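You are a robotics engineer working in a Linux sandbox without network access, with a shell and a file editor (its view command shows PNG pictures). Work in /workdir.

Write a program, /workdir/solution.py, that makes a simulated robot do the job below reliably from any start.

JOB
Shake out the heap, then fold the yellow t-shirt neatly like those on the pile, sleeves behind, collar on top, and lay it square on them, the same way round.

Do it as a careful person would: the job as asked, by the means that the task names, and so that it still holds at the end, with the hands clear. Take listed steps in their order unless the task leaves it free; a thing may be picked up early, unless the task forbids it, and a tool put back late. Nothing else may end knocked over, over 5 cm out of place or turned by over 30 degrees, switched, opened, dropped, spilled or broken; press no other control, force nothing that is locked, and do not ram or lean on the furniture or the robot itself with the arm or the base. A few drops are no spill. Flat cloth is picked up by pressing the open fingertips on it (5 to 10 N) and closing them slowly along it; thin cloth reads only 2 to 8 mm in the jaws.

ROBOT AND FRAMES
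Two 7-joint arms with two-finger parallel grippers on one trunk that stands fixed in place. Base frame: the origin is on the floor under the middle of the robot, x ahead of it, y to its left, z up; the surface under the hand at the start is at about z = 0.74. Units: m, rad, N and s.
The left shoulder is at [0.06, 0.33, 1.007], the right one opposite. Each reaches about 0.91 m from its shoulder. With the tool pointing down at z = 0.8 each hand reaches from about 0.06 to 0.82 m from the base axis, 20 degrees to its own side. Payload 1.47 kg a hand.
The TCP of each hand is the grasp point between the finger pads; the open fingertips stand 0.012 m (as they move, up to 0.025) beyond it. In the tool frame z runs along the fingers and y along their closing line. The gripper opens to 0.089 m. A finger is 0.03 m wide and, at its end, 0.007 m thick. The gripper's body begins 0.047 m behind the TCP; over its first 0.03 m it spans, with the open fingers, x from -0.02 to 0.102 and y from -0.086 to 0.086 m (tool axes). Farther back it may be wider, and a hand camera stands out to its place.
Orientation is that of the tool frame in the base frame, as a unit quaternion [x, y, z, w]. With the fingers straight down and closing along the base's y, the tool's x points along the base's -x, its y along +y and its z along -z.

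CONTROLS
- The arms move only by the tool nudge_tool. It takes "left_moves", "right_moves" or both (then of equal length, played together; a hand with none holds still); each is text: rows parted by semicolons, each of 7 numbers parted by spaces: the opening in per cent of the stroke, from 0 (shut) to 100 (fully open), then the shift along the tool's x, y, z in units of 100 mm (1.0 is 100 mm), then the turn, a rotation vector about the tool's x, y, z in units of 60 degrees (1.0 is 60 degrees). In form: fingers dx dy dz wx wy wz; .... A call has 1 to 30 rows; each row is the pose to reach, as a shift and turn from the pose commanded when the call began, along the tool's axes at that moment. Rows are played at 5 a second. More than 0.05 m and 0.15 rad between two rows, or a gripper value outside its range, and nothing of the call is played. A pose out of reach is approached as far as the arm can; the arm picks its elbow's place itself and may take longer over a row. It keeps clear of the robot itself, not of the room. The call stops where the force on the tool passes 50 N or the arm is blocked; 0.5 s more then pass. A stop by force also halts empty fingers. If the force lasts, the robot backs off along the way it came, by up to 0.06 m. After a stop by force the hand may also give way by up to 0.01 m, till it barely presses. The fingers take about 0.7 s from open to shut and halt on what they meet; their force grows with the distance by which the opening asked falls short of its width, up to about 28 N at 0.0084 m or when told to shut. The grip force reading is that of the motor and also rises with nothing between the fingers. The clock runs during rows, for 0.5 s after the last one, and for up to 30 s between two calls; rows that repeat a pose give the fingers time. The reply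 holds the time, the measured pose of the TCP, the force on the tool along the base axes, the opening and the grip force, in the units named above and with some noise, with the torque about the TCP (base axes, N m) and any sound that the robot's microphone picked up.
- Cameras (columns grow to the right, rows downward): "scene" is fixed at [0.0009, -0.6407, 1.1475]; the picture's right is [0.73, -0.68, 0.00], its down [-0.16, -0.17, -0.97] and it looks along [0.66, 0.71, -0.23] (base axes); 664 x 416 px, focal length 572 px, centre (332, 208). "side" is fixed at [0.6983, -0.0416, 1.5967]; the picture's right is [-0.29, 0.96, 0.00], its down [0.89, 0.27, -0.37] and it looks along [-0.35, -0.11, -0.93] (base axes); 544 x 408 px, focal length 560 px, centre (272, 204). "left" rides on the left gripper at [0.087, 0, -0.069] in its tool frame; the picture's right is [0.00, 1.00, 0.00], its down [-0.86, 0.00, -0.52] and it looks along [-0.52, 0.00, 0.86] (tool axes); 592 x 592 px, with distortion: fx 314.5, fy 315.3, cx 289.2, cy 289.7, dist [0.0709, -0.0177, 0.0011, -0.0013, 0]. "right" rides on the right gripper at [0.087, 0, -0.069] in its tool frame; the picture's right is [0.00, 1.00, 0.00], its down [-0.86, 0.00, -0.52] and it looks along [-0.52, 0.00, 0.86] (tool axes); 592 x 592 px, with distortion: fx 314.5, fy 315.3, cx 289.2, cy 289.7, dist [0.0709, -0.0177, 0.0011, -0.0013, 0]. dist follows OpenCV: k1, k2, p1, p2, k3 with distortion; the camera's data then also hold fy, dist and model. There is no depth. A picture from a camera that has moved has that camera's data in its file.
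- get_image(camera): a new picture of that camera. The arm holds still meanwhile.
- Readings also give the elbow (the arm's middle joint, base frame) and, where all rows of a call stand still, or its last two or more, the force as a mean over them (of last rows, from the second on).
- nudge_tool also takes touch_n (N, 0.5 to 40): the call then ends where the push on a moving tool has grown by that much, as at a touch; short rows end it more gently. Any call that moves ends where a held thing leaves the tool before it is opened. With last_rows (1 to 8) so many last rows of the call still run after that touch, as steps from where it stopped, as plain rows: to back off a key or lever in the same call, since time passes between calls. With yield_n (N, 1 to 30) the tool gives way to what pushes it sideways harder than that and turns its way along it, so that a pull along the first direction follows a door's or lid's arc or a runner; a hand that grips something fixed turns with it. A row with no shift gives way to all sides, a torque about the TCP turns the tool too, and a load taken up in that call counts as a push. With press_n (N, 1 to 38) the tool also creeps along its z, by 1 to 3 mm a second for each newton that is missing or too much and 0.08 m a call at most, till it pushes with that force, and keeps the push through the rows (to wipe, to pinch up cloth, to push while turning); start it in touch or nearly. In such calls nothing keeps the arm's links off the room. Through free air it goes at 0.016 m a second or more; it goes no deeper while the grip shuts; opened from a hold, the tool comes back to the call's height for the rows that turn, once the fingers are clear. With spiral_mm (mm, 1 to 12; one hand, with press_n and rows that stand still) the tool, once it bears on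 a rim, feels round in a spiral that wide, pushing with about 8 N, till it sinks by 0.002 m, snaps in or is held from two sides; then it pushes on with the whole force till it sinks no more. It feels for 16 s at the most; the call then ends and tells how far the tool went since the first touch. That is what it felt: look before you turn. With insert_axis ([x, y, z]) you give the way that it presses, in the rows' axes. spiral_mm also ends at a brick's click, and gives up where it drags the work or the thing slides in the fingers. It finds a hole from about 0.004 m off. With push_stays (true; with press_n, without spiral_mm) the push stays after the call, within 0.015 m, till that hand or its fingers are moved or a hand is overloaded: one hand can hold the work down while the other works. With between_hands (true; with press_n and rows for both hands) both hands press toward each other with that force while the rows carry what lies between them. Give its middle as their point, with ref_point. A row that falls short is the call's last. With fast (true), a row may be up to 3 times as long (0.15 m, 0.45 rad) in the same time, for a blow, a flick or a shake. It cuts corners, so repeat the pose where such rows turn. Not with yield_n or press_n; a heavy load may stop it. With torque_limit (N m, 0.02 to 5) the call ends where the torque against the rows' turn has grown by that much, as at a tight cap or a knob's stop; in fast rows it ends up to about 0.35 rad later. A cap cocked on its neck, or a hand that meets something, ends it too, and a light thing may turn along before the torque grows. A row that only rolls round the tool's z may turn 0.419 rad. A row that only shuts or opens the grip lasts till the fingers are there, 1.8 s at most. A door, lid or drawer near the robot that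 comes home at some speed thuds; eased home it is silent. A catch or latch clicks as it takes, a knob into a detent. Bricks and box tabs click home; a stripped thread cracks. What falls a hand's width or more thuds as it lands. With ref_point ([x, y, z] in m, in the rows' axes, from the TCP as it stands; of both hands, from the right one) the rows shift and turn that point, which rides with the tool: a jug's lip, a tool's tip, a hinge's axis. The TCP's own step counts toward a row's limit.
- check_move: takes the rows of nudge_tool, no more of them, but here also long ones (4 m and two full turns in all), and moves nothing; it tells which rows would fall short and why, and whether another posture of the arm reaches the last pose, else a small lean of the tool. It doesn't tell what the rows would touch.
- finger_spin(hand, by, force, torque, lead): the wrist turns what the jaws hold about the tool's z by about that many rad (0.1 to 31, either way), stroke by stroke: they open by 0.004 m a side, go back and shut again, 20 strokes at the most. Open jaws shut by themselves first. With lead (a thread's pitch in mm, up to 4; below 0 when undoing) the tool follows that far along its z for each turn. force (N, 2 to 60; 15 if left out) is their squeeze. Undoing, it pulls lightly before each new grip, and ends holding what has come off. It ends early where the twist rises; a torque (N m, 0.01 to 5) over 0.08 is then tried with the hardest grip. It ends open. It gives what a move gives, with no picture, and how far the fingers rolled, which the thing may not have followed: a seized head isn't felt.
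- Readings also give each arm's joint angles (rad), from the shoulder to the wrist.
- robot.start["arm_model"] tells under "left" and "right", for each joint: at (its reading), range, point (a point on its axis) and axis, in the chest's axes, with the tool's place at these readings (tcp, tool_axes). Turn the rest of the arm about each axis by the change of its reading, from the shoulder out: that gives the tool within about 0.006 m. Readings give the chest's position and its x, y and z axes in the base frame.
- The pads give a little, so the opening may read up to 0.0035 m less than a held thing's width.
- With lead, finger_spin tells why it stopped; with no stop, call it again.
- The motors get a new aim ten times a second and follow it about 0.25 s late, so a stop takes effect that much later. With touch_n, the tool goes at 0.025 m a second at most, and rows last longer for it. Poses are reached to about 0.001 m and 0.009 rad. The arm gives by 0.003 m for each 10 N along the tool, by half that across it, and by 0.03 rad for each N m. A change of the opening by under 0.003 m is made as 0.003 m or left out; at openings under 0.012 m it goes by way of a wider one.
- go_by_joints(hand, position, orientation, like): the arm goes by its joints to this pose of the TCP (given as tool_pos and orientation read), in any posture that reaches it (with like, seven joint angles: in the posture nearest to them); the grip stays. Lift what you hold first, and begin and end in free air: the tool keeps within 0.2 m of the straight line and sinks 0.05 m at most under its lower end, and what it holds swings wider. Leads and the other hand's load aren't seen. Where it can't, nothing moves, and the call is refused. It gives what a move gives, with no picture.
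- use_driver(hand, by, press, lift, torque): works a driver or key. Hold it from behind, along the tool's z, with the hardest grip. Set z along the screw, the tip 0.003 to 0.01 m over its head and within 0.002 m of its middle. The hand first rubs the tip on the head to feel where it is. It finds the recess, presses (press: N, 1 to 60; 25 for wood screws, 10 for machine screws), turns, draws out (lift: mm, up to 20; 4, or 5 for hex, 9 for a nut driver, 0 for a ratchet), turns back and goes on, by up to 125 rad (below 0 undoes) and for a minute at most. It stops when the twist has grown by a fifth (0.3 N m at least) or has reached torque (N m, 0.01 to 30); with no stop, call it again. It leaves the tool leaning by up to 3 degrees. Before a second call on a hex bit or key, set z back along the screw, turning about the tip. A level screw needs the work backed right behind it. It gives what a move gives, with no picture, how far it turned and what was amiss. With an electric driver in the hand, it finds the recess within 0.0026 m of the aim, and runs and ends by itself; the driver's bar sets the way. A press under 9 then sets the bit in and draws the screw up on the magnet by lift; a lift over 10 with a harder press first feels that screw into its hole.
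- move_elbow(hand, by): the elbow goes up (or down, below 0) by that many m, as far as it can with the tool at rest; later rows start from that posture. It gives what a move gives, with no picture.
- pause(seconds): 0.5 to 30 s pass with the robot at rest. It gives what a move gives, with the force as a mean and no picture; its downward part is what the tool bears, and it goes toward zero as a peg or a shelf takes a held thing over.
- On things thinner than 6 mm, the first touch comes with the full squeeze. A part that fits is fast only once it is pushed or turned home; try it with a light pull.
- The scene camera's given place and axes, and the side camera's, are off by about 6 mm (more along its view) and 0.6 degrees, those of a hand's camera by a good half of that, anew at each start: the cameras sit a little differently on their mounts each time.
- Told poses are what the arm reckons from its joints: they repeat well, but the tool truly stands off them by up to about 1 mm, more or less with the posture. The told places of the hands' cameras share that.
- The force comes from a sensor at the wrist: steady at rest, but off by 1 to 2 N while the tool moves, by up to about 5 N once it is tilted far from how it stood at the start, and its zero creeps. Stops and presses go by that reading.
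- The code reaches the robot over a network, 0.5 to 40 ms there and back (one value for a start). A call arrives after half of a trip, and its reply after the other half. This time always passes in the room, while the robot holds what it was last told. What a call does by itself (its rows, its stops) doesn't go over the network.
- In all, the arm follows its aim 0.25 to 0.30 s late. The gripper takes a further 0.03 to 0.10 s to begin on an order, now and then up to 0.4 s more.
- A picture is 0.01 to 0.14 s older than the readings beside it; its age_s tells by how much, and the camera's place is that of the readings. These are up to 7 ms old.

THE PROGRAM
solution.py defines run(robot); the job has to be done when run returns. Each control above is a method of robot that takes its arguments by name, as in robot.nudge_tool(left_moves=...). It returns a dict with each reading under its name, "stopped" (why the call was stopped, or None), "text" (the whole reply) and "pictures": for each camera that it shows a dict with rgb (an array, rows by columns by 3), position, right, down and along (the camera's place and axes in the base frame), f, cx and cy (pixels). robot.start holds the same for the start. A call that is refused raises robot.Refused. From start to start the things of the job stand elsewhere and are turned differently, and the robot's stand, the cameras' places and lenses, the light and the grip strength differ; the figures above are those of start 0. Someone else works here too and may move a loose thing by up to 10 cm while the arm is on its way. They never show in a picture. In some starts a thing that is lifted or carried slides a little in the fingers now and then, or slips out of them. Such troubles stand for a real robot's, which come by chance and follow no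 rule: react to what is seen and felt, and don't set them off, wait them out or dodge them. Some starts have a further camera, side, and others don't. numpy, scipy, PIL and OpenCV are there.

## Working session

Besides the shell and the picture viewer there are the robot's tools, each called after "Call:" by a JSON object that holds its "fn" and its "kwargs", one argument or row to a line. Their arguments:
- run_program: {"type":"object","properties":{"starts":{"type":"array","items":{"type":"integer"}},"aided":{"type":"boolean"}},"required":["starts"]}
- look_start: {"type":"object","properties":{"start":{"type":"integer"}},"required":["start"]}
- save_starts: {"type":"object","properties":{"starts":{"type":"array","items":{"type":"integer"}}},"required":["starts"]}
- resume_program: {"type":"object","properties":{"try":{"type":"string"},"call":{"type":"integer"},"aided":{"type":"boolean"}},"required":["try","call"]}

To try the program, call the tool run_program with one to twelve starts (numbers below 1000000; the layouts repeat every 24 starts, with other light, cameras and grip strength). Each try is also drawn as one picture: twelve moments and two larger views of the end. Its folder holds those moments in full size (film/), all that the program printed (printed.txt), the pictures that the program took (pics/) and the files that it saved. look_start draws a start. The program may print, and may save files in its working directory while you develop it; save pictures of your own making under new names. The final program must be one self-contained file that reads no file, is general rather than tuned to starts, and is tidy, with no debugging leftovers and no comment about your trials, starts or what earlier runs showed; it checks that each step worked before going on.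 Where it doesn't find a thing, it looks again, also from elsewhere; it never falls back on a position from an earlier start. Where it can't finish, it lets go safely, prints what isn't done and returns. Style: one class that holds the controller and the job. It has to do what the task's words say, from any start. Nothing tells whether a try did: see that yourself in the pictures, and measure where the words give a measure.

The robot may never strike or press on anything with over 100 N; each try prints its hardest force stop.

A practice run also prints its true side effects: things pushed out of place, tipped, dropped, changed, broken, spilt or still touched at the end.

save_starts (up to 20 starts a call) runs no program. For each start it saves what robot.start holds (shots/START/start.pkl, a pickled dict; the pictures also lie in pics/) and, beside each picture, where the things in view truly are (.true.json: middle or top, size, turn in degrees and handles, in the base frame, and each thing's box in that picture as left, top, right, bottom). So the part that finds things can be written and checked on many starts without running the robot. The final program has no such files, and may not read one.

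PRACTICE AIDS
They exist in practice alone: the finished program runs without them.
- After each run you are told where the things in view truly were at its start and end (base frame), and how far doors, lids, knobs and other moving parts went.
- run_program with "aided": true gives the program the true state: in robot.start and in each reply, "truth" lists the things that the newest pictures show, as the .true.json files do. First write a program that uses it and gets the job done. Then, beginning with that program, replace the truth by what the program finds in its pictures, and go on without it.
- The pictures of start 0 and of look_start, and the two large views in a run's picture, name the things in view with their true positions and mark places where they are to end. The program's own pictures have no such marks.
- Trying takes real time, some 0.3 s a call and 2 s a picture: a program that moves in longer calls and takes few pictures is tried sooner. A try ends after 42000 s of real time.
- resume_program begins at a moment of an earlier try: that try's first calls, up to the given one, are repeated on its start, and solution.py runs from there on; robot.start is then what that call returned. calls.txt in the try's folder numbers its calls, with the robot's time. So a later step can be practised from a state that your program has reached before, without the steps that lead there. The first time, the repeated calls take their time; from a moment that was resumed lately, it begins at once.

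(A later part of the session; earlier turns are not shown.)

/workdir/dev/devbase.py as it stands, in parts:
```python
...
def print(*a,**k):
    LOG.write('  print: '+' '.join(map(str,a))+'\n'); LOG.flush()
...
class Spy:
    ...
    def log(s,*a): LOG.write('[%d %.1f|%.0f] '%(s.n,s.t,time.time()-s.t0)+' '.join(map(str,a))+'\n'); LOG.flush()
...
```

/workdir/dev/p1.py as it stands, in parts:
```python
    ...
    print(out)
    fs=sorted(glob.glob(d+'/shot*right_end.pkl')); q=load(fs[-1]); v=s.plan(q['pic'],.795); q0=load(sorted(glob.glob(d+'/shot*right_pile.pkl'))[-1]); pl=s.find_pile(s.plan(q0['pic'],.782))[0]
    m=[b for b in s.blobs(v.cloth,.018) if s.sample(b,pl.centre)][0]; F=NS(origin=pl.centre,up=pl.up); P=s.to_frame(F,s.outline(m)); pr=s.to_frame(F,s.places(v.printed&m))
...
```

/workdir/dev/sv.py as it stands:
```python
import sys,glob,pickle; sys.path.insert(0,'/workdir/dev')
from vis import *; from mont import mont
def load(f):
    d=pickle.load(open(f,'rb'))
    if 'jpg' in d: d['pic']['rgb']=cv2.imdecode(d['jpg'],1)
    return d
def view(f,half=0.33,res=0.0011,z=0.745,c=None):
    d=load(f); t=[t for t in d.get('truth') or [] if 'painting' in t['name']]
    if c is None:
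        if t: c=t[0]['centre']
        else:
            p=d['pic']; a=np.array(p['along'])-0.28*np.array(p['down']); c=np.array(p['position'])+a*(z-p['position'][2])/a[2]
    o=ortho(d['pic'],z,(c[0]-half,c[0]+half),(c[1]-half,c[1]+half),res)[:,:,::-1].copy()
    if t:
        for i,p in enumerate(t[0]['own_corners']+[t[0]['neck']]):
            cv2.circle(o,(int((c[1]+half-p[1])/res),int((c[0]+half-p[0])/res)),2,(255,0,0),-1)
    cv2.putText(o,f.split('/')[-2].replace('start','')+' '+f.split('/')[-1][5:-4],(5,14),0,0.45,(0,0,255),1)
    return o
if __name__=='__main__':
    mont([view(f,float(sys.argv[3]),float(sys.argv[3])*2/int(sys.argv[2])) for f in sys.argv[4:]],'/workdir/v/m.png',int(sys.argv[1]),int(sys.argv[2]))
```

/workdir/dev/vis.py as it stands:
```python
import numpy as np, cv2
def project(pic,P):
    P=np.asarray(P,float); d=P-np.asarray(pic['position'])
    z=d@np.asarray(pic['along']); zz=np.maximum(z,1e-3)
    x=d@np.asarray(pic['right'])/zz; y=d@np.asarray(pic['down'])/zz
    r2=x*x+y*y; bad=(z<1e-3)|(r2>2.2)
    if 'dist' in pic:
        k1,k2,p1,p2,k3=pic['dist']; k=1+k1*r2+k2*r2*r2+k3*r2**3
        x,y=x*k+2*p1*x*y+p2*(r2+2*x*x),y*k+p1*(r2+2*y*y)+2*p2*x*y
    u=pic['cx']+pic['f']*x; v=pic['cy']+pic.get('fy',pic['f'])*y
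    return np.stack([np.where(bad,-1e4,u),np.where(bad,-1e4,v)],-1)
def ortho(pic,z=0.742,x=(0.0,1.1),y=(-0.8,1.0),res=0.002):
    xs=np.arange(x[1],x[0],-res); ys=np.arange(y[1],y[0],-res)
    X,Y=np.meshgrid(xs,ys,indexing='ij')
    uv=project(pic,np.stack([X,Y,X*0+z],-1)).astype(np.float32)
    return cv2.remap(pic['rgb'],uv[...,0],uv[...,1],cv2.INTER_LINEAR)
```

View /workdir/v/m.png

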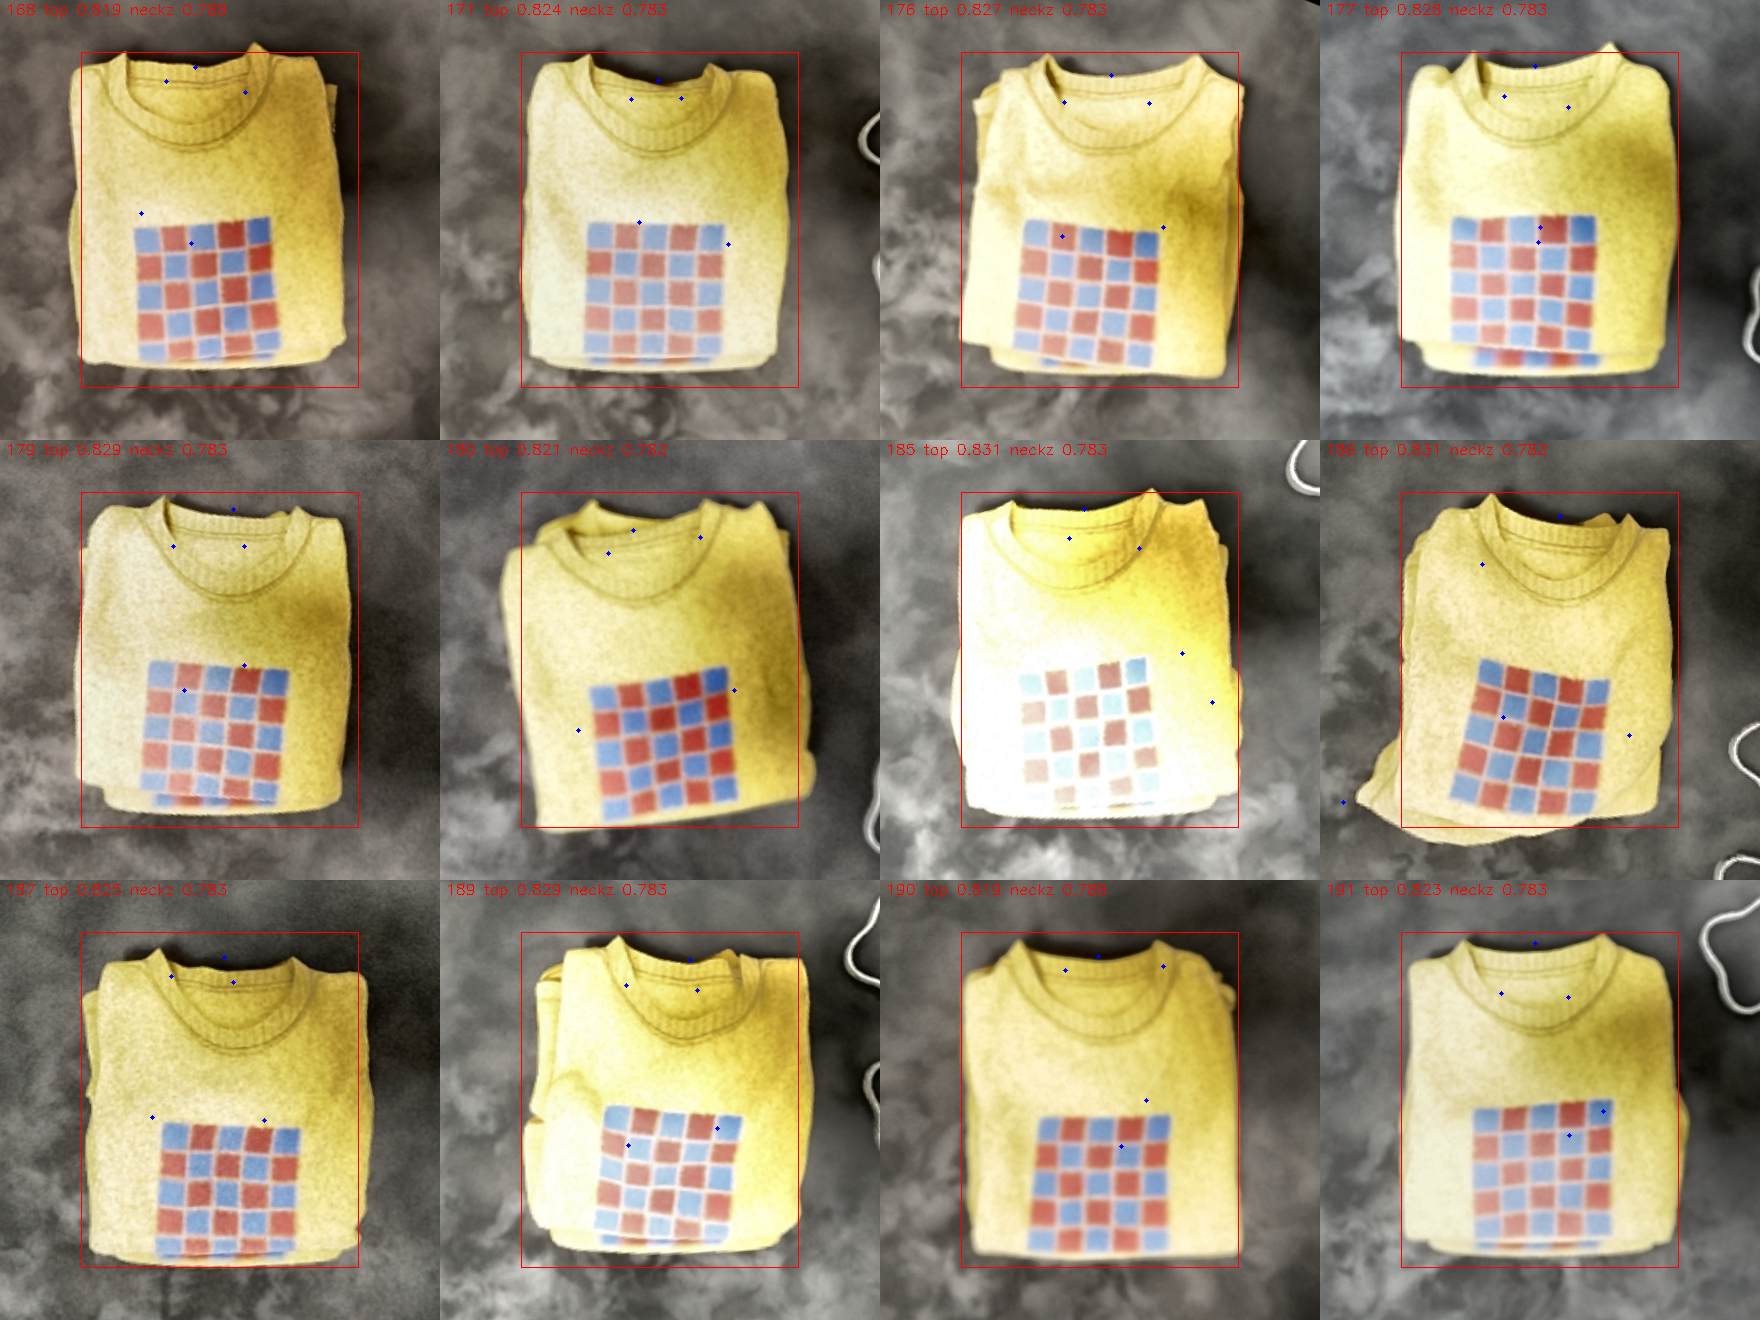

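```bash
cd /workdir; awk '/print: sides/{p=1} p' runs/023_start186/log.txt | cut -c1-330; echo; awk '/print: sides/{p=1} p' runs/023_start180/log.txt | cut -c1-330
```

```text
  print: sides (namespace(origin=array([0.31434863, 0.16356849]), up=array([0.99950571, 0.03143782]), half=np.float64(0.0895), length=np.float64(0.21800000000000003)), np.float64(0.1526), 0)
[152 275.2|3276]   . go_by 1 {'hand': 'left', 'like': '[-0.061 0.300 0.000 1.800 0.000 1.100 -0.030]'} L[0.463 0.262 0.893] F[-0.7, -0.8, -0.5] g0.0888/0 q(-0.3 -0.1 0.3 2.4 0.5 0.9 -0.3)
[153 277.5|3280]   . go_by 1 {'hand': 'right', 'like': '[0.649 0.300 0.000 1.800 0.000 1.100 0.618]'} R[0.470 0.074 0.893] F[-0.4, -0.4, 0.0] g0.0888/0 q(0.6 0.3 0.2 2.0 0.4 0.7 0.4)
[154 278.3|3281]   . nudge 1 {'fast': True} L[0.465 0.263 0.893] F[-0.3, -1.1, -0.1] g0.0508/0 q(-0.3 -0.1 0.3 2.4 0.5 0.9 -0.3) R[0.469 0.075 0.892] F[-0.6, -0.5, 0.1] g0.0508/0 q(0.6 0.3 0.2 2.0 0.4 0.7 0.4)
[155 279.5|3289]   . nudge 3  L[0.464 0.262 0.784] F[0.2, -1.3, 0.1] g0.0508/0 q(-0.2 0.2 0.3 2.5 0.6 0.6 -0.5) R[0.470 0.075 0.785] F[-0.7, -0.3, 0.1] g0.0508/0 q(0.5 0.5 0.2 2.0 0.5 0.4 0.2)
[156 280.9|3319]   . nudge 4 {'press_n': 7} L[0.463 0.259 0.774] F[-0.3, -0.5, 0.0] g0.0508/0 q(-0.2 0.2 0.3 2.5 0.7 0.6 -0.5) R[0.470 0.079 0.774] F[-0.5, -0.5, 0.2] g0.0508/0 q(0.5 0.5 0.2 2.0 0.5 0.4 0.2)
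[157 282.3|3351]   . nudge 4 {'press_n': 7} L[0.465 0.258 0.772] F[-1.1, 0.8, 4.8] g0.0513/1 q(-0.2 0.2 0.3 2.5 0.7 0.5 -0.5) R[0.471 0.081 0.772] F[-2.6, -3.6, 6.3] g0.0513/2 q(0.6 0.5 0.2 2.0 0.5 0.4 0.3)
[158 285.7|3468]   . nudge 11 {'press_n': 7} L[0.465 0.234 0.770] F[-0.9, 1.1, 6.9] g0.0076/16 q(-0.2 0.2 0.3 2.5 0.7 0.5 -0.5) R[0.470 0.105 0.770] F[-0.1, -2.8, 5.9] g0.0064/13 q(0.6 0.6 0.2 1.9 0.5 0.4 0.3)
[159 288.3|3549]   . nudge 10  L[0.387 0.242 0.985] F[-0.3, -2.0, -0.8] g0.0069/14 q(-0.2 -0.5 0.2 2.5 0.5 1.2 -0.2) R[0.394 0.091 0.984] F[-0.3, 0.7, 0.2] g0.0060/12 q(0.6 0.0 0.2 2.0 0.4 0.8 0.6)
[160 291.9|3649]   . nudge 14  L[0.631 -0.146 0.974] F[-0.1, -2.0, -0.2] g0.0069/14 q(0.4 0.9 0.4 0.9 -0.1 1.1 0.8) R[0.656 -0.295 0.974] F[-0.4, 0.5, -0.2] g0.0060/12 q(0.0 0.5 -0.2 1.3 0.5 1.4 -0.4)
[161 294.8|3750]   . nudge 11  L[0.718 -0.129 0.822] F[-0.4, -2.0, 1.8] g0.0069/14 q(0.4 1.2 0.4 0.8 -0.1 0.8 0.6) R[0.745 -0.282 0.822] F[-0.6, 0.9, 0.3] g0.0060/12 q(0.0 1.1 -0.1 0.9 0.5 1.3 -0.3)
[162 296.4|3781]   . nudge 5  L[0.713 -0.100 0.871] F[0.3, -0.9, -0.7] g0.0361/0 q(0.3 1.0 0.5 1.0 -0.1 0.8 0.6) R[0.750 -0.311 0.872] F[-0.6, -0.4, 0.2] g0.0352/0 q(-0.1 1.0 -0.1 0.8 0.5 1.5 -0.3)
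[163 298.6|3788]   . go_by 1 {'hand': 'left', 'like': '[-0.908 0.300 0.000 1.800 0.000 1.100 -0.508]'} L[0.359 0.715 1.105] F[-0.6, -0.7, -0.6] g0.0361/0 q(-0.8 0.0 -0.1 1.6 0.0 1.5 -0.5)
[164 300.5|3791]   . go_by 1 {'hand': 'right', 'like': '[0.227 0.300 0.000 1.800 0.000 1.100 0.227]'} R[0.623 -0.214 1.132] F[-0.5, 0.3, -0.2] g0.0352/0 q(0.3 0.2 -0.1 1.5 -0.1 1.3 0.2)
[165 302.5|3794]   . nudge 3 {'fast': True} L[0.360 0.713 1.103] F[-0.8, -0.6, 0.1] g0.0888/0 q(-0.8 0.0 -0.1 1.6 0.0 1.5 -0.5) R[0.623 -0.214 1.132] F[-0.4, 0.2, 0.5] g0.0888/0 q(0.3 0.2 -0.1 1.5 -0.0 1.3 0.2)
[166 302.5|3794]   pic right end [0.749 -0.164 0.783 0.573 -0.099 0.742 0.652 -0.283 0.783 0.649 -0.196 0.793] [0.791 -0.211 0.783] 0.27 0.831 [0.608 -0.275 0.798 -0.283 0.782 -0.128 0.565 -0.098] [0.692 -0.214 0.771 -80.000] [0.703 -0.202 0.750 -83.000]
  print: square True
[167 305.1|3798]   . go_by 1 {'hand': 'right', 'like': '[-0.185 0.300 0.000 1.800 0.000 1.100 0.215]'} R[0.360 -0.385 1.104] F[-0.1, 0.1, 0.1] g0.0888/0 q(-0.2 -0.6 -0.0 2.2 -0.0 1.5 0.2)
[168 306.8|3800]   . nudge 1 {'fast': True} L[0.360 0.713 1.105] F[-0.5, -0.4, -0.3] g0.0888/0 q(-0.8 0.0 -0.1 1.6 0.0 1.5 -0.5) R[0.360 -0.387 1.105] F[0.1, 0.2, 0.0] g0.0888/0 q(-0.2 -0.6 -0.0 2.2 -0.0 1.6 0.2)
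  print: {'left': np.complex128(0.005403832605172522+0.0008635183799712519j), 'right': np.complex128(-0.0033618829322867995-0.0004643158182843191j)} namespace(centre=array([ 0.6904505 , -0.21392192]), up=array([0.98871815, 0.14978791]), width=np.float64(0.1772), length=np.float64(0.2142), mark=array([ 0.6339947 , -0.22247481]))
[169 306.8|3801]   pic scene end [0.749 -0.164 0.783 0.573 -0.099 0.742 0.652 -0.283 0.783 0.649 -0.196 0.793] [0.791 -0.211 0.783] 0.27 0.831 [0.608 -0.275 0.798 -0.283 0.782 -0.128 0.565 -0.098]
[169 306.8|3801] end

  print: sides (namespace(origin=array([ 0.34091751, -0.02522668]), up=array([ 0.9925773 , -0.12161537]), half=np.float64(0.092), length=np.float64(0.21400000000000002)), np.float64(0.12198), 0)
[142 266.4|3314]   . go_by 1 {'hand': 'left', 'like': '[0.409 0.300 0.000 1.800 0.000 1.100 0.287]'} L[0.475 0.055 0.893] F[-0.3, -0.2, -0.1] g0.0889/0 q(-0.0 0.1 0.5 2.2 0.5 0.8 0.0)
[143 267.9|3317]   . go_by 1 {'hand': 'right', 'like': '[0.268 0.300 0.000 1.800 0.000 1.100 0.390]'} R[0.450 -0.135 0.892] F[0.4, 0.4, -0.5] g0.0889/0 q(-0.0 -0.1 0.3 2.4 0.6 0.7 0.0)
[144 270.0|3320]   . nudge 1 {'fast': True} L[0.472 0.054 0.892] F[0.0, -0.2, 0.0] g0.0508/0 q(0.0 0.1 0.5 2.2 0.4 0.8 0.0) R[0.451 -0.135 0.893] F[0.6, 0.2, -0.3] g0.0508/0 q(-0.0 -0.1 0.3 2.4 0.6 0.7 0.0)
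[145 271.1|3322]   . nudge 3  L[0.474 0.054 0.785] F[-0.2, -0.4, 0.0] g0.0508/0 q(0.0 0.4 0.5 2.3 0.4 0.5 -0.0) R[0.451 -0.135 0.784] F[0.7, 0.5, -0.5] g0.0508/0 q(0.0 0.2 0.4 2.5 0.7 0.4 -0.2)
[146 272.4|3342]   . nudge 4 {'press_n': 7} L[0.473 0.050 0.774] F[-0.1, -0.1, 0.1] g0.0508/0 q(0.1 0.4 0.5 2.2 0.4 0.4 -0.0) R[0.451 -0.130 0.773] F[0.5, 0.4, -0.3] g0.0508/0 q(0.0 0.2 0.4 2.5 0.8 0.3 -0.2)
[147 273.8|3376]   . nudge 4 {'press_n': 7} L[0.474 0.050 0.771] F[-1.7, 3.5, 6.7] g0.0517/1 q(0.1 0.4 0.5 2.2 0.4 0.4 -0.0) R[0.452 -0.130 0.771] F[-1.9, -2.2, 5.5] g0.0517/1 q(0.0 0.2 0.4 2.5 0.7 0.3 -0.2)
[148 277.1|3486]   . nudge 11 {'press_n': 7} L[0.472 0.026 0.770] F[0.2, 2.2, 7.1] g0.0077/11 q(0.1 0.4 0.5 2.2 0.4 0.4 0.0) R[0.455 -0.106 0.770] F[-1.1, -2.5, 6.9] g0.0073/14 q(0.1 0.3 0.4 2.4 0.7 0.3 -0.1)
[149 279.4|3568]   . nudge 9  L[0.409 0.043 0.954] F[-0.4, -0.9, -0.3] g0.0073/9 q(0.0 -0.2 0.5 2.3 0.5 0.9 0.1) R[0.391 -0.110 0.954] F[0.7, 1.0, -0.8] g0.0068/13 q(0.1 -0.4 0.4 2.5 0.6 0.9 0.2)
[150 282.8|3684]   . nudge 14  L[0.555 -0.383 0.936] F[0.1, -0.4, 0.1] g0.0068/10 q(0.9 1.1 0.2 0.8 0.0 0.4 1.1) R[0.611 -0.537 0.943] F[0.3, 0.2, -0.5] g0.0068/13 q(-0.4 0.7 -0.1 1.1 0.3 1.6 -0.8)
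[151 284.9|3754]   . nudge 8  L[0.612 -0.346 0.814] F[1.9, -4.6, 0.5] g0.0073/9 q(0.8 1.4 0.3 0.8 0.0 0.0 0.9) R[0.681 -0.512 0.821] F[-1.3, 4.1, 0.5] g0.0068/13 q(-0.4 1.1 -0.1 0.8 0.3 1.5 -0.8)
[152 287.4|3809]   . nudge 5  L[0.602 -0.317 0.861] F[0.2, -0.2, -0.5] g0.0361/0 q(0.7 1.1 0.4 1.2 0.0 -0.1 0.9) R[0.687 -0.543 0.871] F[0.5, -0.1, -0.9] g0.0361/0 q(-0.4 1.0 -0.1 0.8 0.3 1.5 -0.8)
[153 290.2|3813]   . go_by 1 {'hand': 'left', 'like': '[-0.531 0.300 0.000 1.800 0.000 1.100 -0.131]'} L[0.360 0.506 1.105] F[0.0, -0.3, 0.2] g0.0361/0 q(-0.5 -0.4 0.0 2.1 0.0 1.5 -0.1)
[154 292.3|3817]   . go_by 1 {'hand': 'right', 'like': '[-0.252 0.300 0.000 1.800 0.000 1.100 -0.252]'} R[0.575 -0.446 1.132] F[0.1, 0.3, -0.1] g0.0361/0 q(-0.2 -0.0 -0.0 1.7 0.1 1.3 -0.3)
[155 293.4|3818]   . nudge 3 {'fast': True} L[0.360 0.505 1.105] F[0.1, 0.0, 0.0] g0.0884/0 q(-0.5 -0.4 0.0 2.1 0.0 1.5 -0.1) R[0.576 -0.447 1.131] F[0.3, 0.2, -0.6] g0.0884/0 q(-0.2 -0.0 -0.0 1.7 0.1 1.2 -0.3)
[156 293.4|3819]   pic right end [0.701 -0.391 0.790 0.730 -0.448 0.789 0.637 -0.501 0.795 0.580 -0.407 0.790] [0.721 -0.403 0.783] 0.27 0.821 [0.509 -0.399 0.582 -0.567 0.760 -0.476 0.680 -0.326] [0.642 -0.446 0.771 -73.000] [0.651 -0.435 0.750 -75.000]
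  print: square True
[157 295.6|3822]   . go_by 1 {'hand': 'right', 'like': '[-0.722 0.300 0.000 1.800 0.000 1.100 -0.322]'} R[0.361 -0.593 1.104] F[-0.1, -0.7, -0.1] g0.0884/0 q(-0.7 -0.3 0.0 1.9 0.0 1.5 -0.3)
[158 297.1|3824]   . nudge 1 {'fast': True} L[0.360 0.507 1.105] F[0.0, -0.1, 0.1] g0.0884/0 q(-0.5 -0.4 0.0 2.1 0.0 1.5 -0.1) R[0.359 -0.595 1.105] F[0.2, 0.0, 0.0] g0.0884/0 q(-0.7 -0.3 0.0 1.9 0.0 1.5 -0.3)
  print: {'left': np.complex128(0.0016719881538813438+0.0013403997080058702j), 'right': np.complex128(0.0010524115293384768+0.00020105334921924513j)} namespace(centre=array([ 0.64226451, -0.44666585]), up=array([0.95732982, 0.28899762]), width=np.float64(0.18), length=np.float64(0.2177), mark=array([ 0.58650005, -0.46349996]))
[159 297.1|3825]   pic scene end [0.701 -0.391 0.790 0.730 -0.448 0.789 0.637 -0.501 0.795 0.580 -0.407 0.790] [0.721 -0.403 0.783] 0.27 0.821 [0.509 -0.399 0.582 -0.567 0.760 -0.476 0.680 -0.326]
[159 297.1|3825] end
```

View /workdir/runs/023_start186/film.png

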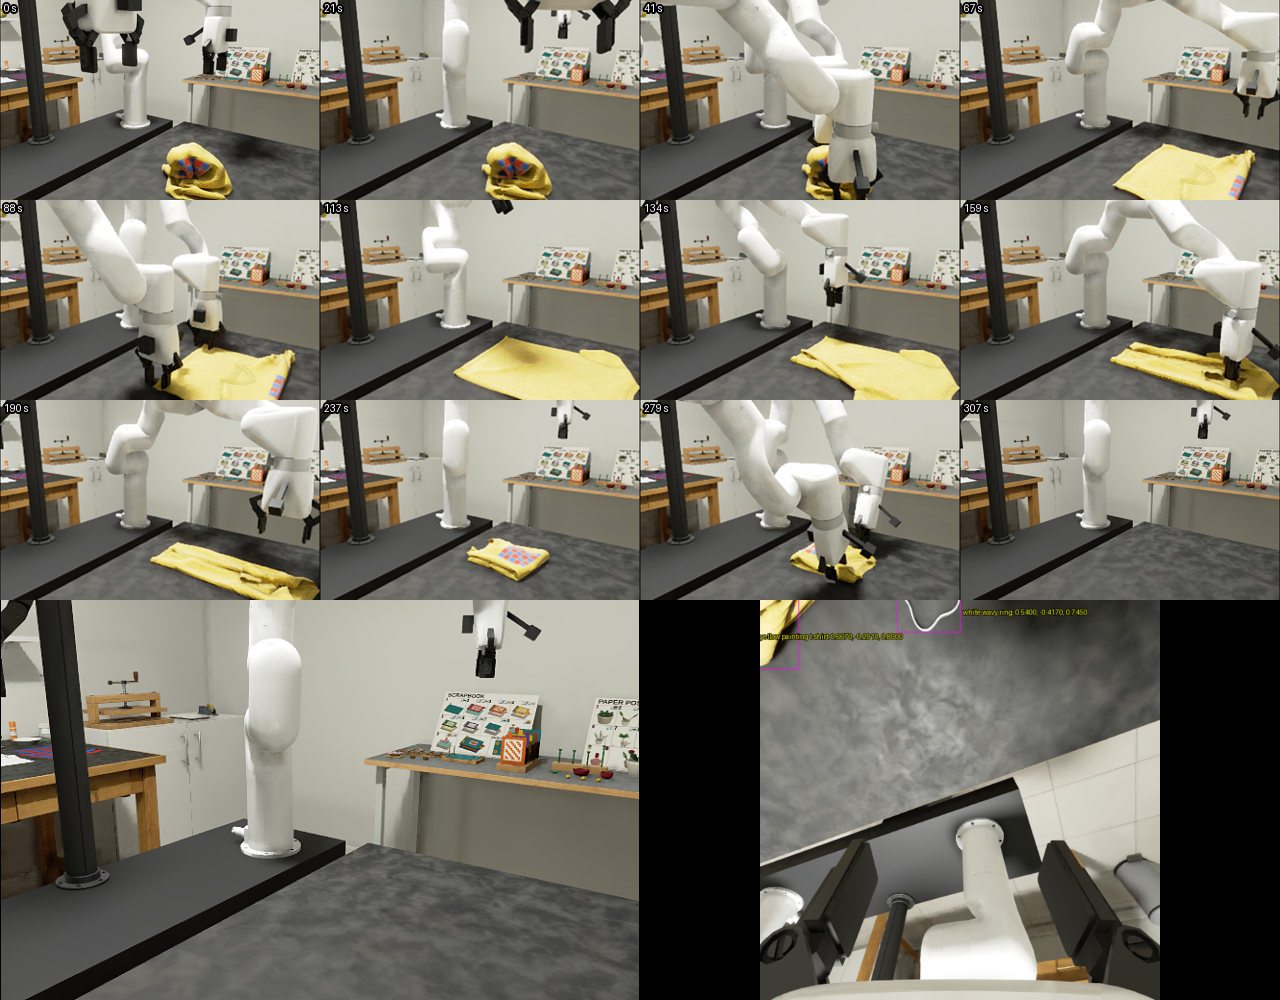

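```bash
cd /workdir/dev; cat st2.py; python3 st2.py 023 440 0.27 'side,moved,half,turned' 4 186 180 189; grep -h "pic left \(half\|turned\|moved\)" ../runs/023_start186/log.txt | cut -c1-250
```

```text
# usage: st2.py run px half tags(comma; last shot of each, or tag#k) starts...  -> one row per start
import sys,glob,re; sys.path.insert(0,'/workdir/dev')
from sv import *
run,px,half,tags=sys.argv[1],int(sys.argv[2]),float(sys.argv[3]),sys.argv[4].split(',')
cols=int(sys.argv[5])
ds=[f'/workdir/runs/{run}_start{n}' for n in sys.argv[6:]] or sorted(glob.glob(f'/workdir/runs/{run}_*'),key=lambda d:int(re.findall(r'\d+$',d)[0]))
ims=[]
for d in ds:
    for t in tags:
        t,_,k=t.partition('#'); fs=[f for f in sorted(glob.glob(d+'/shot*_%s.pkl'%t)) if 'scene' not in f and '_side_' not in f]
        if len(fs)<=int(k or 0): ims.append(np.zeros((px,px,3),np.uint8)); continue
        f=fs[int(k or -1)]; q=load(f); c=None
        tr=[t for t in q.get('truth') or [] if 'painting' in t['name']]
        if tr: P=np.array(tr[0]['own_corners']+[tr[0]['neck']]); c=(P.min(0)+P.max(0))/2 if half>0.22 else tr[0]['centre']
        elif q.get('focus') is not None: c=q['focus']
        ims.append(view(f,half,2*half/px,0.795 if t=='end' else 0.745,c))
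mont(ims,'/workdir/v/m.png',cols,px)
[116 205.7|2384]   pic left moved [0.321 0.159 0.756 0.322 0.185 0.756 0.647 0.162 0.765 0.635 0.100 0.757] [0.737 0.129 0.742] 0.48 0.781 [0.311 0.091 0.723 0.052 0.742 0.200 0.322 0.252]
[130 233.2|2770]   pic left half [0.310 0.157 0.751 0.311 0.186 0.750 0.439 0.198 0.749 0.417 0.155 0.753] [0.294 0.188 0.742] 0.25 0.783 [0.278 0.118 0.481 0.070 0.502 0.242 0.299 0.258]
[147 266.3|3258]   pic left turned [0.504 0.185 0.753 0.506 0.161 0.751 0.380 0.128 0.749 0.395 0.174 0.749] [0.521 0.154 0.743] 0.25 0.778 [0.319 0.248 0.325 0.074 0.522 0.081 0.502 0.256]
```

View /workdir/v/m.png

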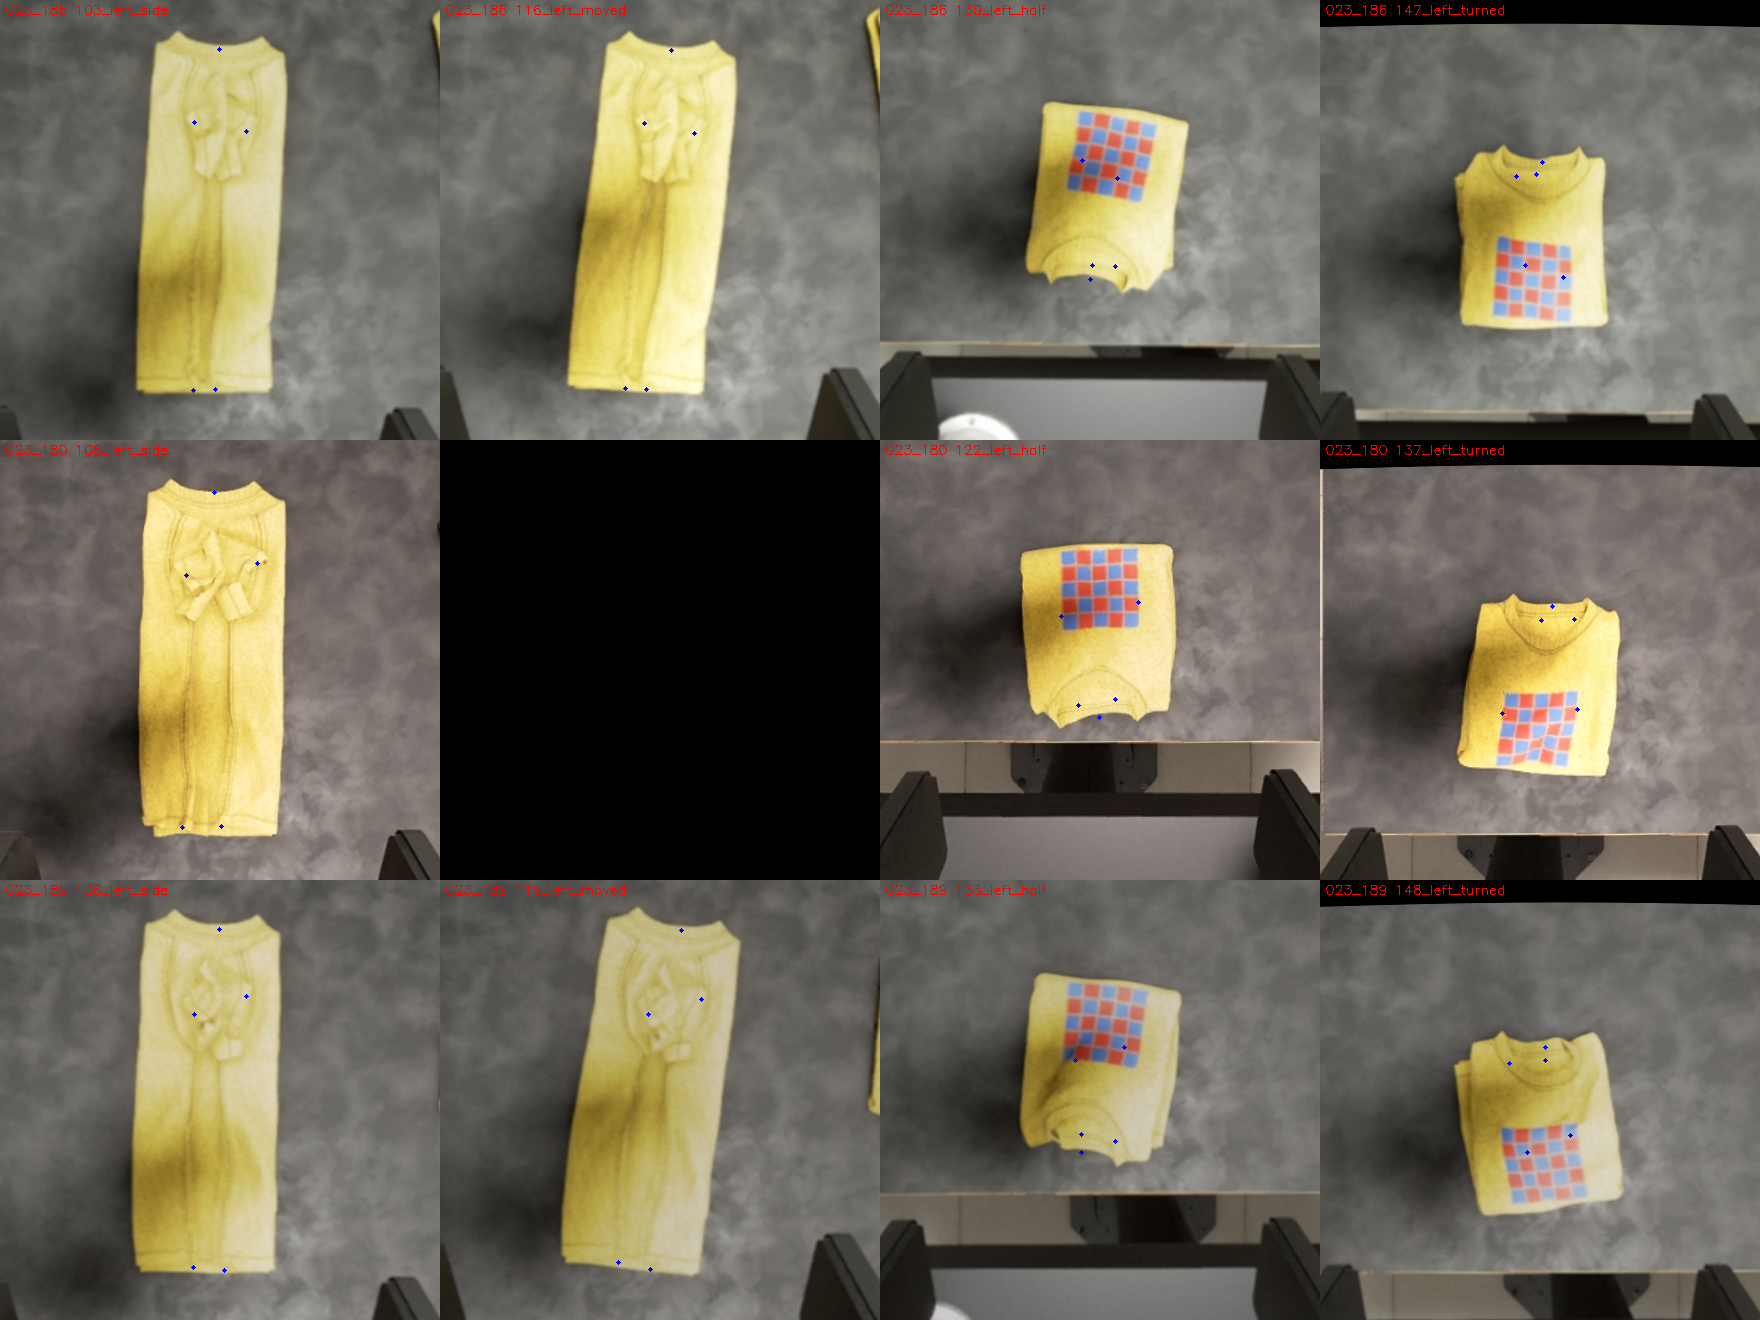

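```bash
cd /workdir/dev; cat > p4.py <<'E'
# true sizes of the packet on the table and on the pile, side pinch gaps
import sys,glob,re; sys.path.insert(0,'/workdir/dev')
from sv import *
for run in sys.argv[1:]:
  for d in sorted(glob.glob(f'/workdir/runs/{run}_*'),key=lambda d:int(re.findall(r'\d+$',d)[0])):
    fe=sorted(glob.glob(d+'/shot*right_end.pkl')); ft=sorted(glob.glob(d+'/shot*left_turned.pkl'))
    if not fe or not ft: continue
    out=d[-3:]
    for f,end in ((ft[0],0),(fe[0],1)):
        q=load(f); t=[t for t in q['truth'] if 'painting' in t['name']][0]
        C=np.array(t['corners'])[:,:2]; n=np.array(t['neck'][:2]); o=np.argsort(-np.linalg.norm(C-n,axis=1))
        a,b=C[o[:2]]; v=(a-b)/np.linalg.norm(a-b); u=np.array([v[1],-v[0]]); m=(a+b)/2
        if u@(n-m)<0: u=-u
        v=np.array([-u[1],u[0]])
        H=(np.array(t['own_corners'])[:2,:2]-m)@u
        out+=' | w %.3f %.3f neck %.3f sh %.3f %.3f hem %.3f %.3f'%(np.linalg.norm(a-b),np.linalg.norm(C[o[2]]-C[o[3]]),(n-m)@u,*((C[o[2:]]-m)@u),*H)
        if end:
            pl=max((t for t in q['truth'] if 'folded' in t['name']),key=lambda t:t['centre'][2]); an=np.radians(pl['yaw']+90); U=np.array([np.cos(an),np.sin(an)]); V=np.array([-U[1],U[0]]); c=np.array(pl['centre'][:2])
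            out+=' fold %.3f %.3f neck %.3f %.3f ang %.0f top %.3f'%((m-c)@U,(m-c)@V,(n-c)@U,(n-c)@V,np.degrees(np.arctan2(u@V,u@U)),t['top_z'])
    L=open(d+'/log.txt').read(); i=L.find('print: sides'); s=L[i:]
    drop=re.search(r'\), (?:np.float64\()?([\d.]+)\)?, \d\)',s)
    g=[l for l in s.split('\n') if 'press_n' in l and ' nudge 4 ' not in l][0]
    print(out,'drop',drop and drop.group(1)[:5],re.findall(r'g([\d.]+)/',g))
E
python3 p4.py 023 022 021
```

```text
168 | w 0.171 0.169 neck 0.204 sh 0.187 0.193 hem 0.187 0.186 | w 0.173 0.161 neck 0.197 sh 0.191 0.193 hem 0.189 0.177 fold -0.092 -0.003 neck 0.104 0.016 ang 5 top 0.819 drop 0.149 ['0.0076', '0.0068']
171 | w 0.166 0.146 neck 0.198 sh 0.206 0.209 hem 0.185 0.188 | w 0.167 0.153 neck 0.188 sh 0.194 0.197 hem 0.175 0.176 fold -0.093 -0.000 neck 0.095 0.001 ang -0 top 0.824 drop 0.154 ['0.0070', '0.0070']
176 | w 0.175 0.182 neck 0.204 sh 0.190 0.187 hem 0.188 0.183 | w 0.178 0.160 neck 0.194 sh 0.192 0.184 hem 0.171 0.178 fold -0.094 0.010 neck 0.099 -0.008 ang -8 top 0.827 drop 0.158 ['0.0076', '0.0072']
177 | w 0.164 0.153 neck 0.210 sh 0.199 0.208 hem 0.188 0.179 | w 0.174 0.158 neck 0.188 sh 0.184 0.183 hem 0.167 0.161 fold -0.084 0.006 neck 0.104 0.003 ang -2 top 0.828 drop 0.156 ['0.0076', '0.0084']
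179 | w 0.178 0.149 neck 0.206 sh 0.206 0.202 hem 0.179 0.184 | w 0.182 0.158 neck 0.188 sh 0.182 0.188 hem 0.159 0.163 fold -0.084 0.006 neck 0.103 -0.009 ang -5 top 0.829 drop 0.154 ['0.0081', '0.0072']
180 | w 0.181 0.161 neck 0.197 sh 0.185 0.201 hem 0.177 0.185 | w 0.183 0.170 neck 0.193 sh 0.186 0.200 hem 0.179 0.183 fold -0.103 -0.007 neck 0.088 0.018 ang 6 top 0.821 drop 0.121 ['0.0077', '0.0073']
185 | w 0.169 0.165 neck 0.198 sh 0.186 0.200 hem 0.184 0.176 | w 0.176 0.158 neck 0.194 sh 0.194 0.192 hem 0.175 0.166 fold -0.091 -0.005 neck 0.103 0.010 ang 3 top 0.831 drop 0.151 ['0.0076', '0.0081']
186 | w 0.174 0.176 neck 0.199 sh 0.183 0.197 hem 0.183 0.184 | w 0.182 0.156 neck 0.193 sh 0.204 0.183 hem 0.163 0.008 fold -0.099 0.045 neck 0.098 -0.014 ang 4 top 0.831 drop 0.152 ['0.0076', '0.0064']
187 | w 0.170 0.156 neck 0.202 sh 0.207 0.192 hem 0.182 0.183 | w 0.182 0.172 neck 0.187 sh 0.177 0.191 hem 0.175 0.169 fold -0.090 -0.000 neck 0.097 -0.003 ang 2 top 0.825 drop 0.149 ['0.0079', '0.0059']
189 | w 0.163 0.170 neck 0.197 sh 0.184 0.197 hem 0.183 0.181 | w 0.173 0.181 neck 0.180 sh 0.157 0.186 hem 0.160 0.160 fold -0.083 0.007 neck 0.095 -0.021 ang -5 top 0.829 drop 0.152 ['0.0061', '0.0072']
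190 | w 0.173 0.154 neck 0.202 sh 0.202 0.201 hem 0.195 0.194 | w 0.178 0.170 neck 0.199 sh 0.189 0.189 hem 0.190 0.191 fold -0.101 -0.009 neck 0.098 0.001 ang 1 top 0.819 drop 0.122 ['0.0068', '0.0076']
191 | w 0.175 0.161 neck 0.208 sh 0.199 0.205 hem 0.175 0.175 | w 0.178 0.169 neck 0.198 sh 0.188 0.190 hem 0.164 0.160 fold -0.091 0.002 neck 0.107 0.003 ang 1 top 0.823 drop 0.161 ['0.0080', '0.0072']
146 | w 0.186 0.164 neck 0.202 sh 0.182 0.205 hem 0.201 0.188 | w 0.190 0.163 neck 0.193 sh 0.183 0.185 hem 0.192 0.180 fold -0.096 -0.001 neck 0.097 0.001 ang -1 top 0.823 drop 0.151 ['0.0077', '0.0079']
147 | w 0.176 0.160 neck 0.203 sh 0.193 0.209 hem 0.186 0.181 | w 0.180 0.167 neck 0.198 sh 0.194 0.201 hem 0.178 0.173 fold -0.097 0.005 neck 0.100 -0.002 ang -2 top 0.825 drop 0.151 ['0.0080', '0.0071']
148 | w 0.189 0.170 neck 0.197 sh 0.191 0.194 hem 0.188 0.185 | w 0.191 0.172 neck 0.190 sh 0.184 0.184 hem 0.182 0.175 fold -0.097 -0.002 neck 0.093 0.001 ang 3 top 0.825 drop 0.147 ['0.0076', '0.0067']
150 | w 0.176 0.155 neck 0.205 sh 0.207 0.198 hem 0.177 0.184 | w 0.178 0.160 neck 0.200 sh 0.194 0.198 hem 0.177 0.171 fold -0.097 -0.015 neck 0.103 0.004 ang 5 top 0.822 drop 0.151 ['0.0087', '0.0081']
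151 | w 0.180 0.174 neck 0.204 sh 0.183 0.201 hem 0.184 0.190 | w 0.182 0.153 neck 0.196 sh 0.198 0.192 hem 0.184 0.178 fold -0.094 -0.007 neck 0.102 -0.007 ang -2 top 0.822 drop 0.154 ['0.0077', '0.0070']
154 | w 0.184 0.167 neck 0.201 sh 0.193 0.195 hem 0.188 0.183 | w 0.187 0.171 neck 0.193 sh 0.182 0.188 hem 0.182 0.176 fold -0.094 -0.001 neck 0.100 -0.006 ang -1 top 0.823 drop 0.154 ['0.0082', '0.0066']
156 | w 0.186 0.174 neck 0.201 sh 0.191 0.207 hem 0.186 0.188 | w 0.189 0.192 neck 0.186 sh 0.173 0.189 hem 0.171 0.170 fold -0.088 0.003 neck 0.097 0.026 ang 3 top 0.826 drop 0.154 ['0.0076', '0.0071']
159 | w 0.197 0.150 neck 0.202 sh 0.194 0.198 hem 0.163 0.176 | w 0.200 0.152 neck 0.195 sh 0.190 0.191 hem 0.159 0.169 fold -0.094 0.007 neck 0.101 -0.011 ang -3 top 0.826 drop 0.154 ['0.0080', '0.0067']
160 | w 0.175 0.166 neck 0.196 sh 0.196 0.191 hem 0.183 0.184 | w 0.177 0.169 neck 0.193 sh 0.193 0.183 hem 0.178 0.179 fold -0.100 -0.003 neck 0.092 -0.024 ang -1 top 0.824 drop 0.149 ['0.0079', '0.0077']
163 | w 0.178 0.171 neck 0.205 sh 0.190 0.202 hem 0.186 0.196 | w 0.188 0.173 neck 0.190 sh 0.174 0.184 hem 0.175 0.176 fold -0.088 0.001 neck 0.102 -0.006 ang -2 top 0.827 drop 0.150 ['0.0075', '0.0072']
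166 | w 0.198 0.163 neck 0.186 sh 0.186 0.201 hem 0.184 0.188 | w 0.201 0.161 neck 0.190 sh 0.193 0.186 hem 0.187 0.184 fold -0.096 -0.011 neck 0.094 -0.004 ang 6 top 0.825 drop 0.144 ['0.0088', '0.0080']
120 | w 0.174 0.183 neck 0.199 sh 0.191 0.199 hem 0.197 0.190 | w 0.176 0.181 neck 0.194 sh 0.188 0.188 hem 0.200 0.179 fold -0.099 -0.007 neck 0.095 -0.007 ang -1 top 0.820 drop None ['0.0070', '0.0070']
121 | w 0.169 0.178 neck 0.204 sh 0.189 0.190 hem 0.185 0.186 | w 0.178 0.180 neck 0.201 sh 0.179 0.188 hem 0.186 0.183 fold -0.099 0.006 neck 0.102 -0.004 ang -0 top 0.825 drop None ['0.0068', '0.0077']
122 | w 0.198 0.166 neck 0.132 sh 0.170 0.190 hem 0.170 0.169 | w 0.178 0.178 neck 0.164 sh 0.187 0.202 hem 0.194 0.033 fold -0.109 0.077 neck 0.042 -0.022 ang -8 top 0.826 drop None ['0.0043', '0.0040']
125 | w 0.188 0.183 neck 0.197 sh 0.194 0.208 hem 0.199 0.188 | w 0.190 0.186 neck 0.195 sh 0.176 0.204 hem 0.198 0.180 fold -0.097 0.005 neck 0.097 0.013 ang 0 top 0.819 drop None ['0.0064', '0.0072']
128 | w 0.159 0.175 neck 0.196 sh 0.192 0.197 hem 0.184 0.188 | w 0.165 0.178 neck 0.194 sh 0.178 0.193 hem 0.178 0.183 fold -0.098 0.009 neck 0.095 -0.003 ang -3 top 0.828 drop None ['0.0072', '0.0068']
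130 | w 0.183 0.162 neck 0.200 sh 0.191 0.205 hem 0.192 0.187 | w 0.179 0.173 neck 0.201 sh 0.197 0.198 hem 0.196 0.188 fold -0.101 0.010 neck 0.099 -0.009 ang -6 top 0.822 drop None ['0.0072', '0.0065']
132 | w 0.195 0.166 neck 0.195 sh 0.204 0.210 hem 0.197 0.202 | w 0.197 0.185 neck 0.177 sh 0.172 0.187 hem 0.178 0.184 fold -0.086 0.000 neck 0.091 -0.001 ang 0 top 0.826 drop None ['0.0076', '0.0076']
133 | w 0.191 0.165 neck 0.191 sh 0.197 0.201 hem 0.194 0.195 | w 0.197 0.172 neck 0.191 sh 0.186 0.200 hem 0.195 0.195 fold -0.094 0.008 neck 0.095 -0.017 ang -5 top 0.817 drop None ['0.0063', '0.0077']
134 | w 0.177 0.173 neck 0.194 sh 0.206 0.203 hem 0.195 0.201 | w 0.185 0.182 neck 0.195 sh 0.199 0.202 hem 0.201 0.202 fold -0.106 0.001 neck 0.089 -0.013 ang -1 top 0.817 drop None ['0.0081', '0.0077']
140 | w 0.172 0.182 neck 0.193 sh 0.187 0.205 hem 0.198 0.190 | w 0.177 0.166 neck 0.189 sh 0.193 0.195 hem 0.197 0.188 fold -0.102 0.010 neck 0.087 0.013 ang -1 top 0.820 drop None ['0.0072', '0.0040']
```

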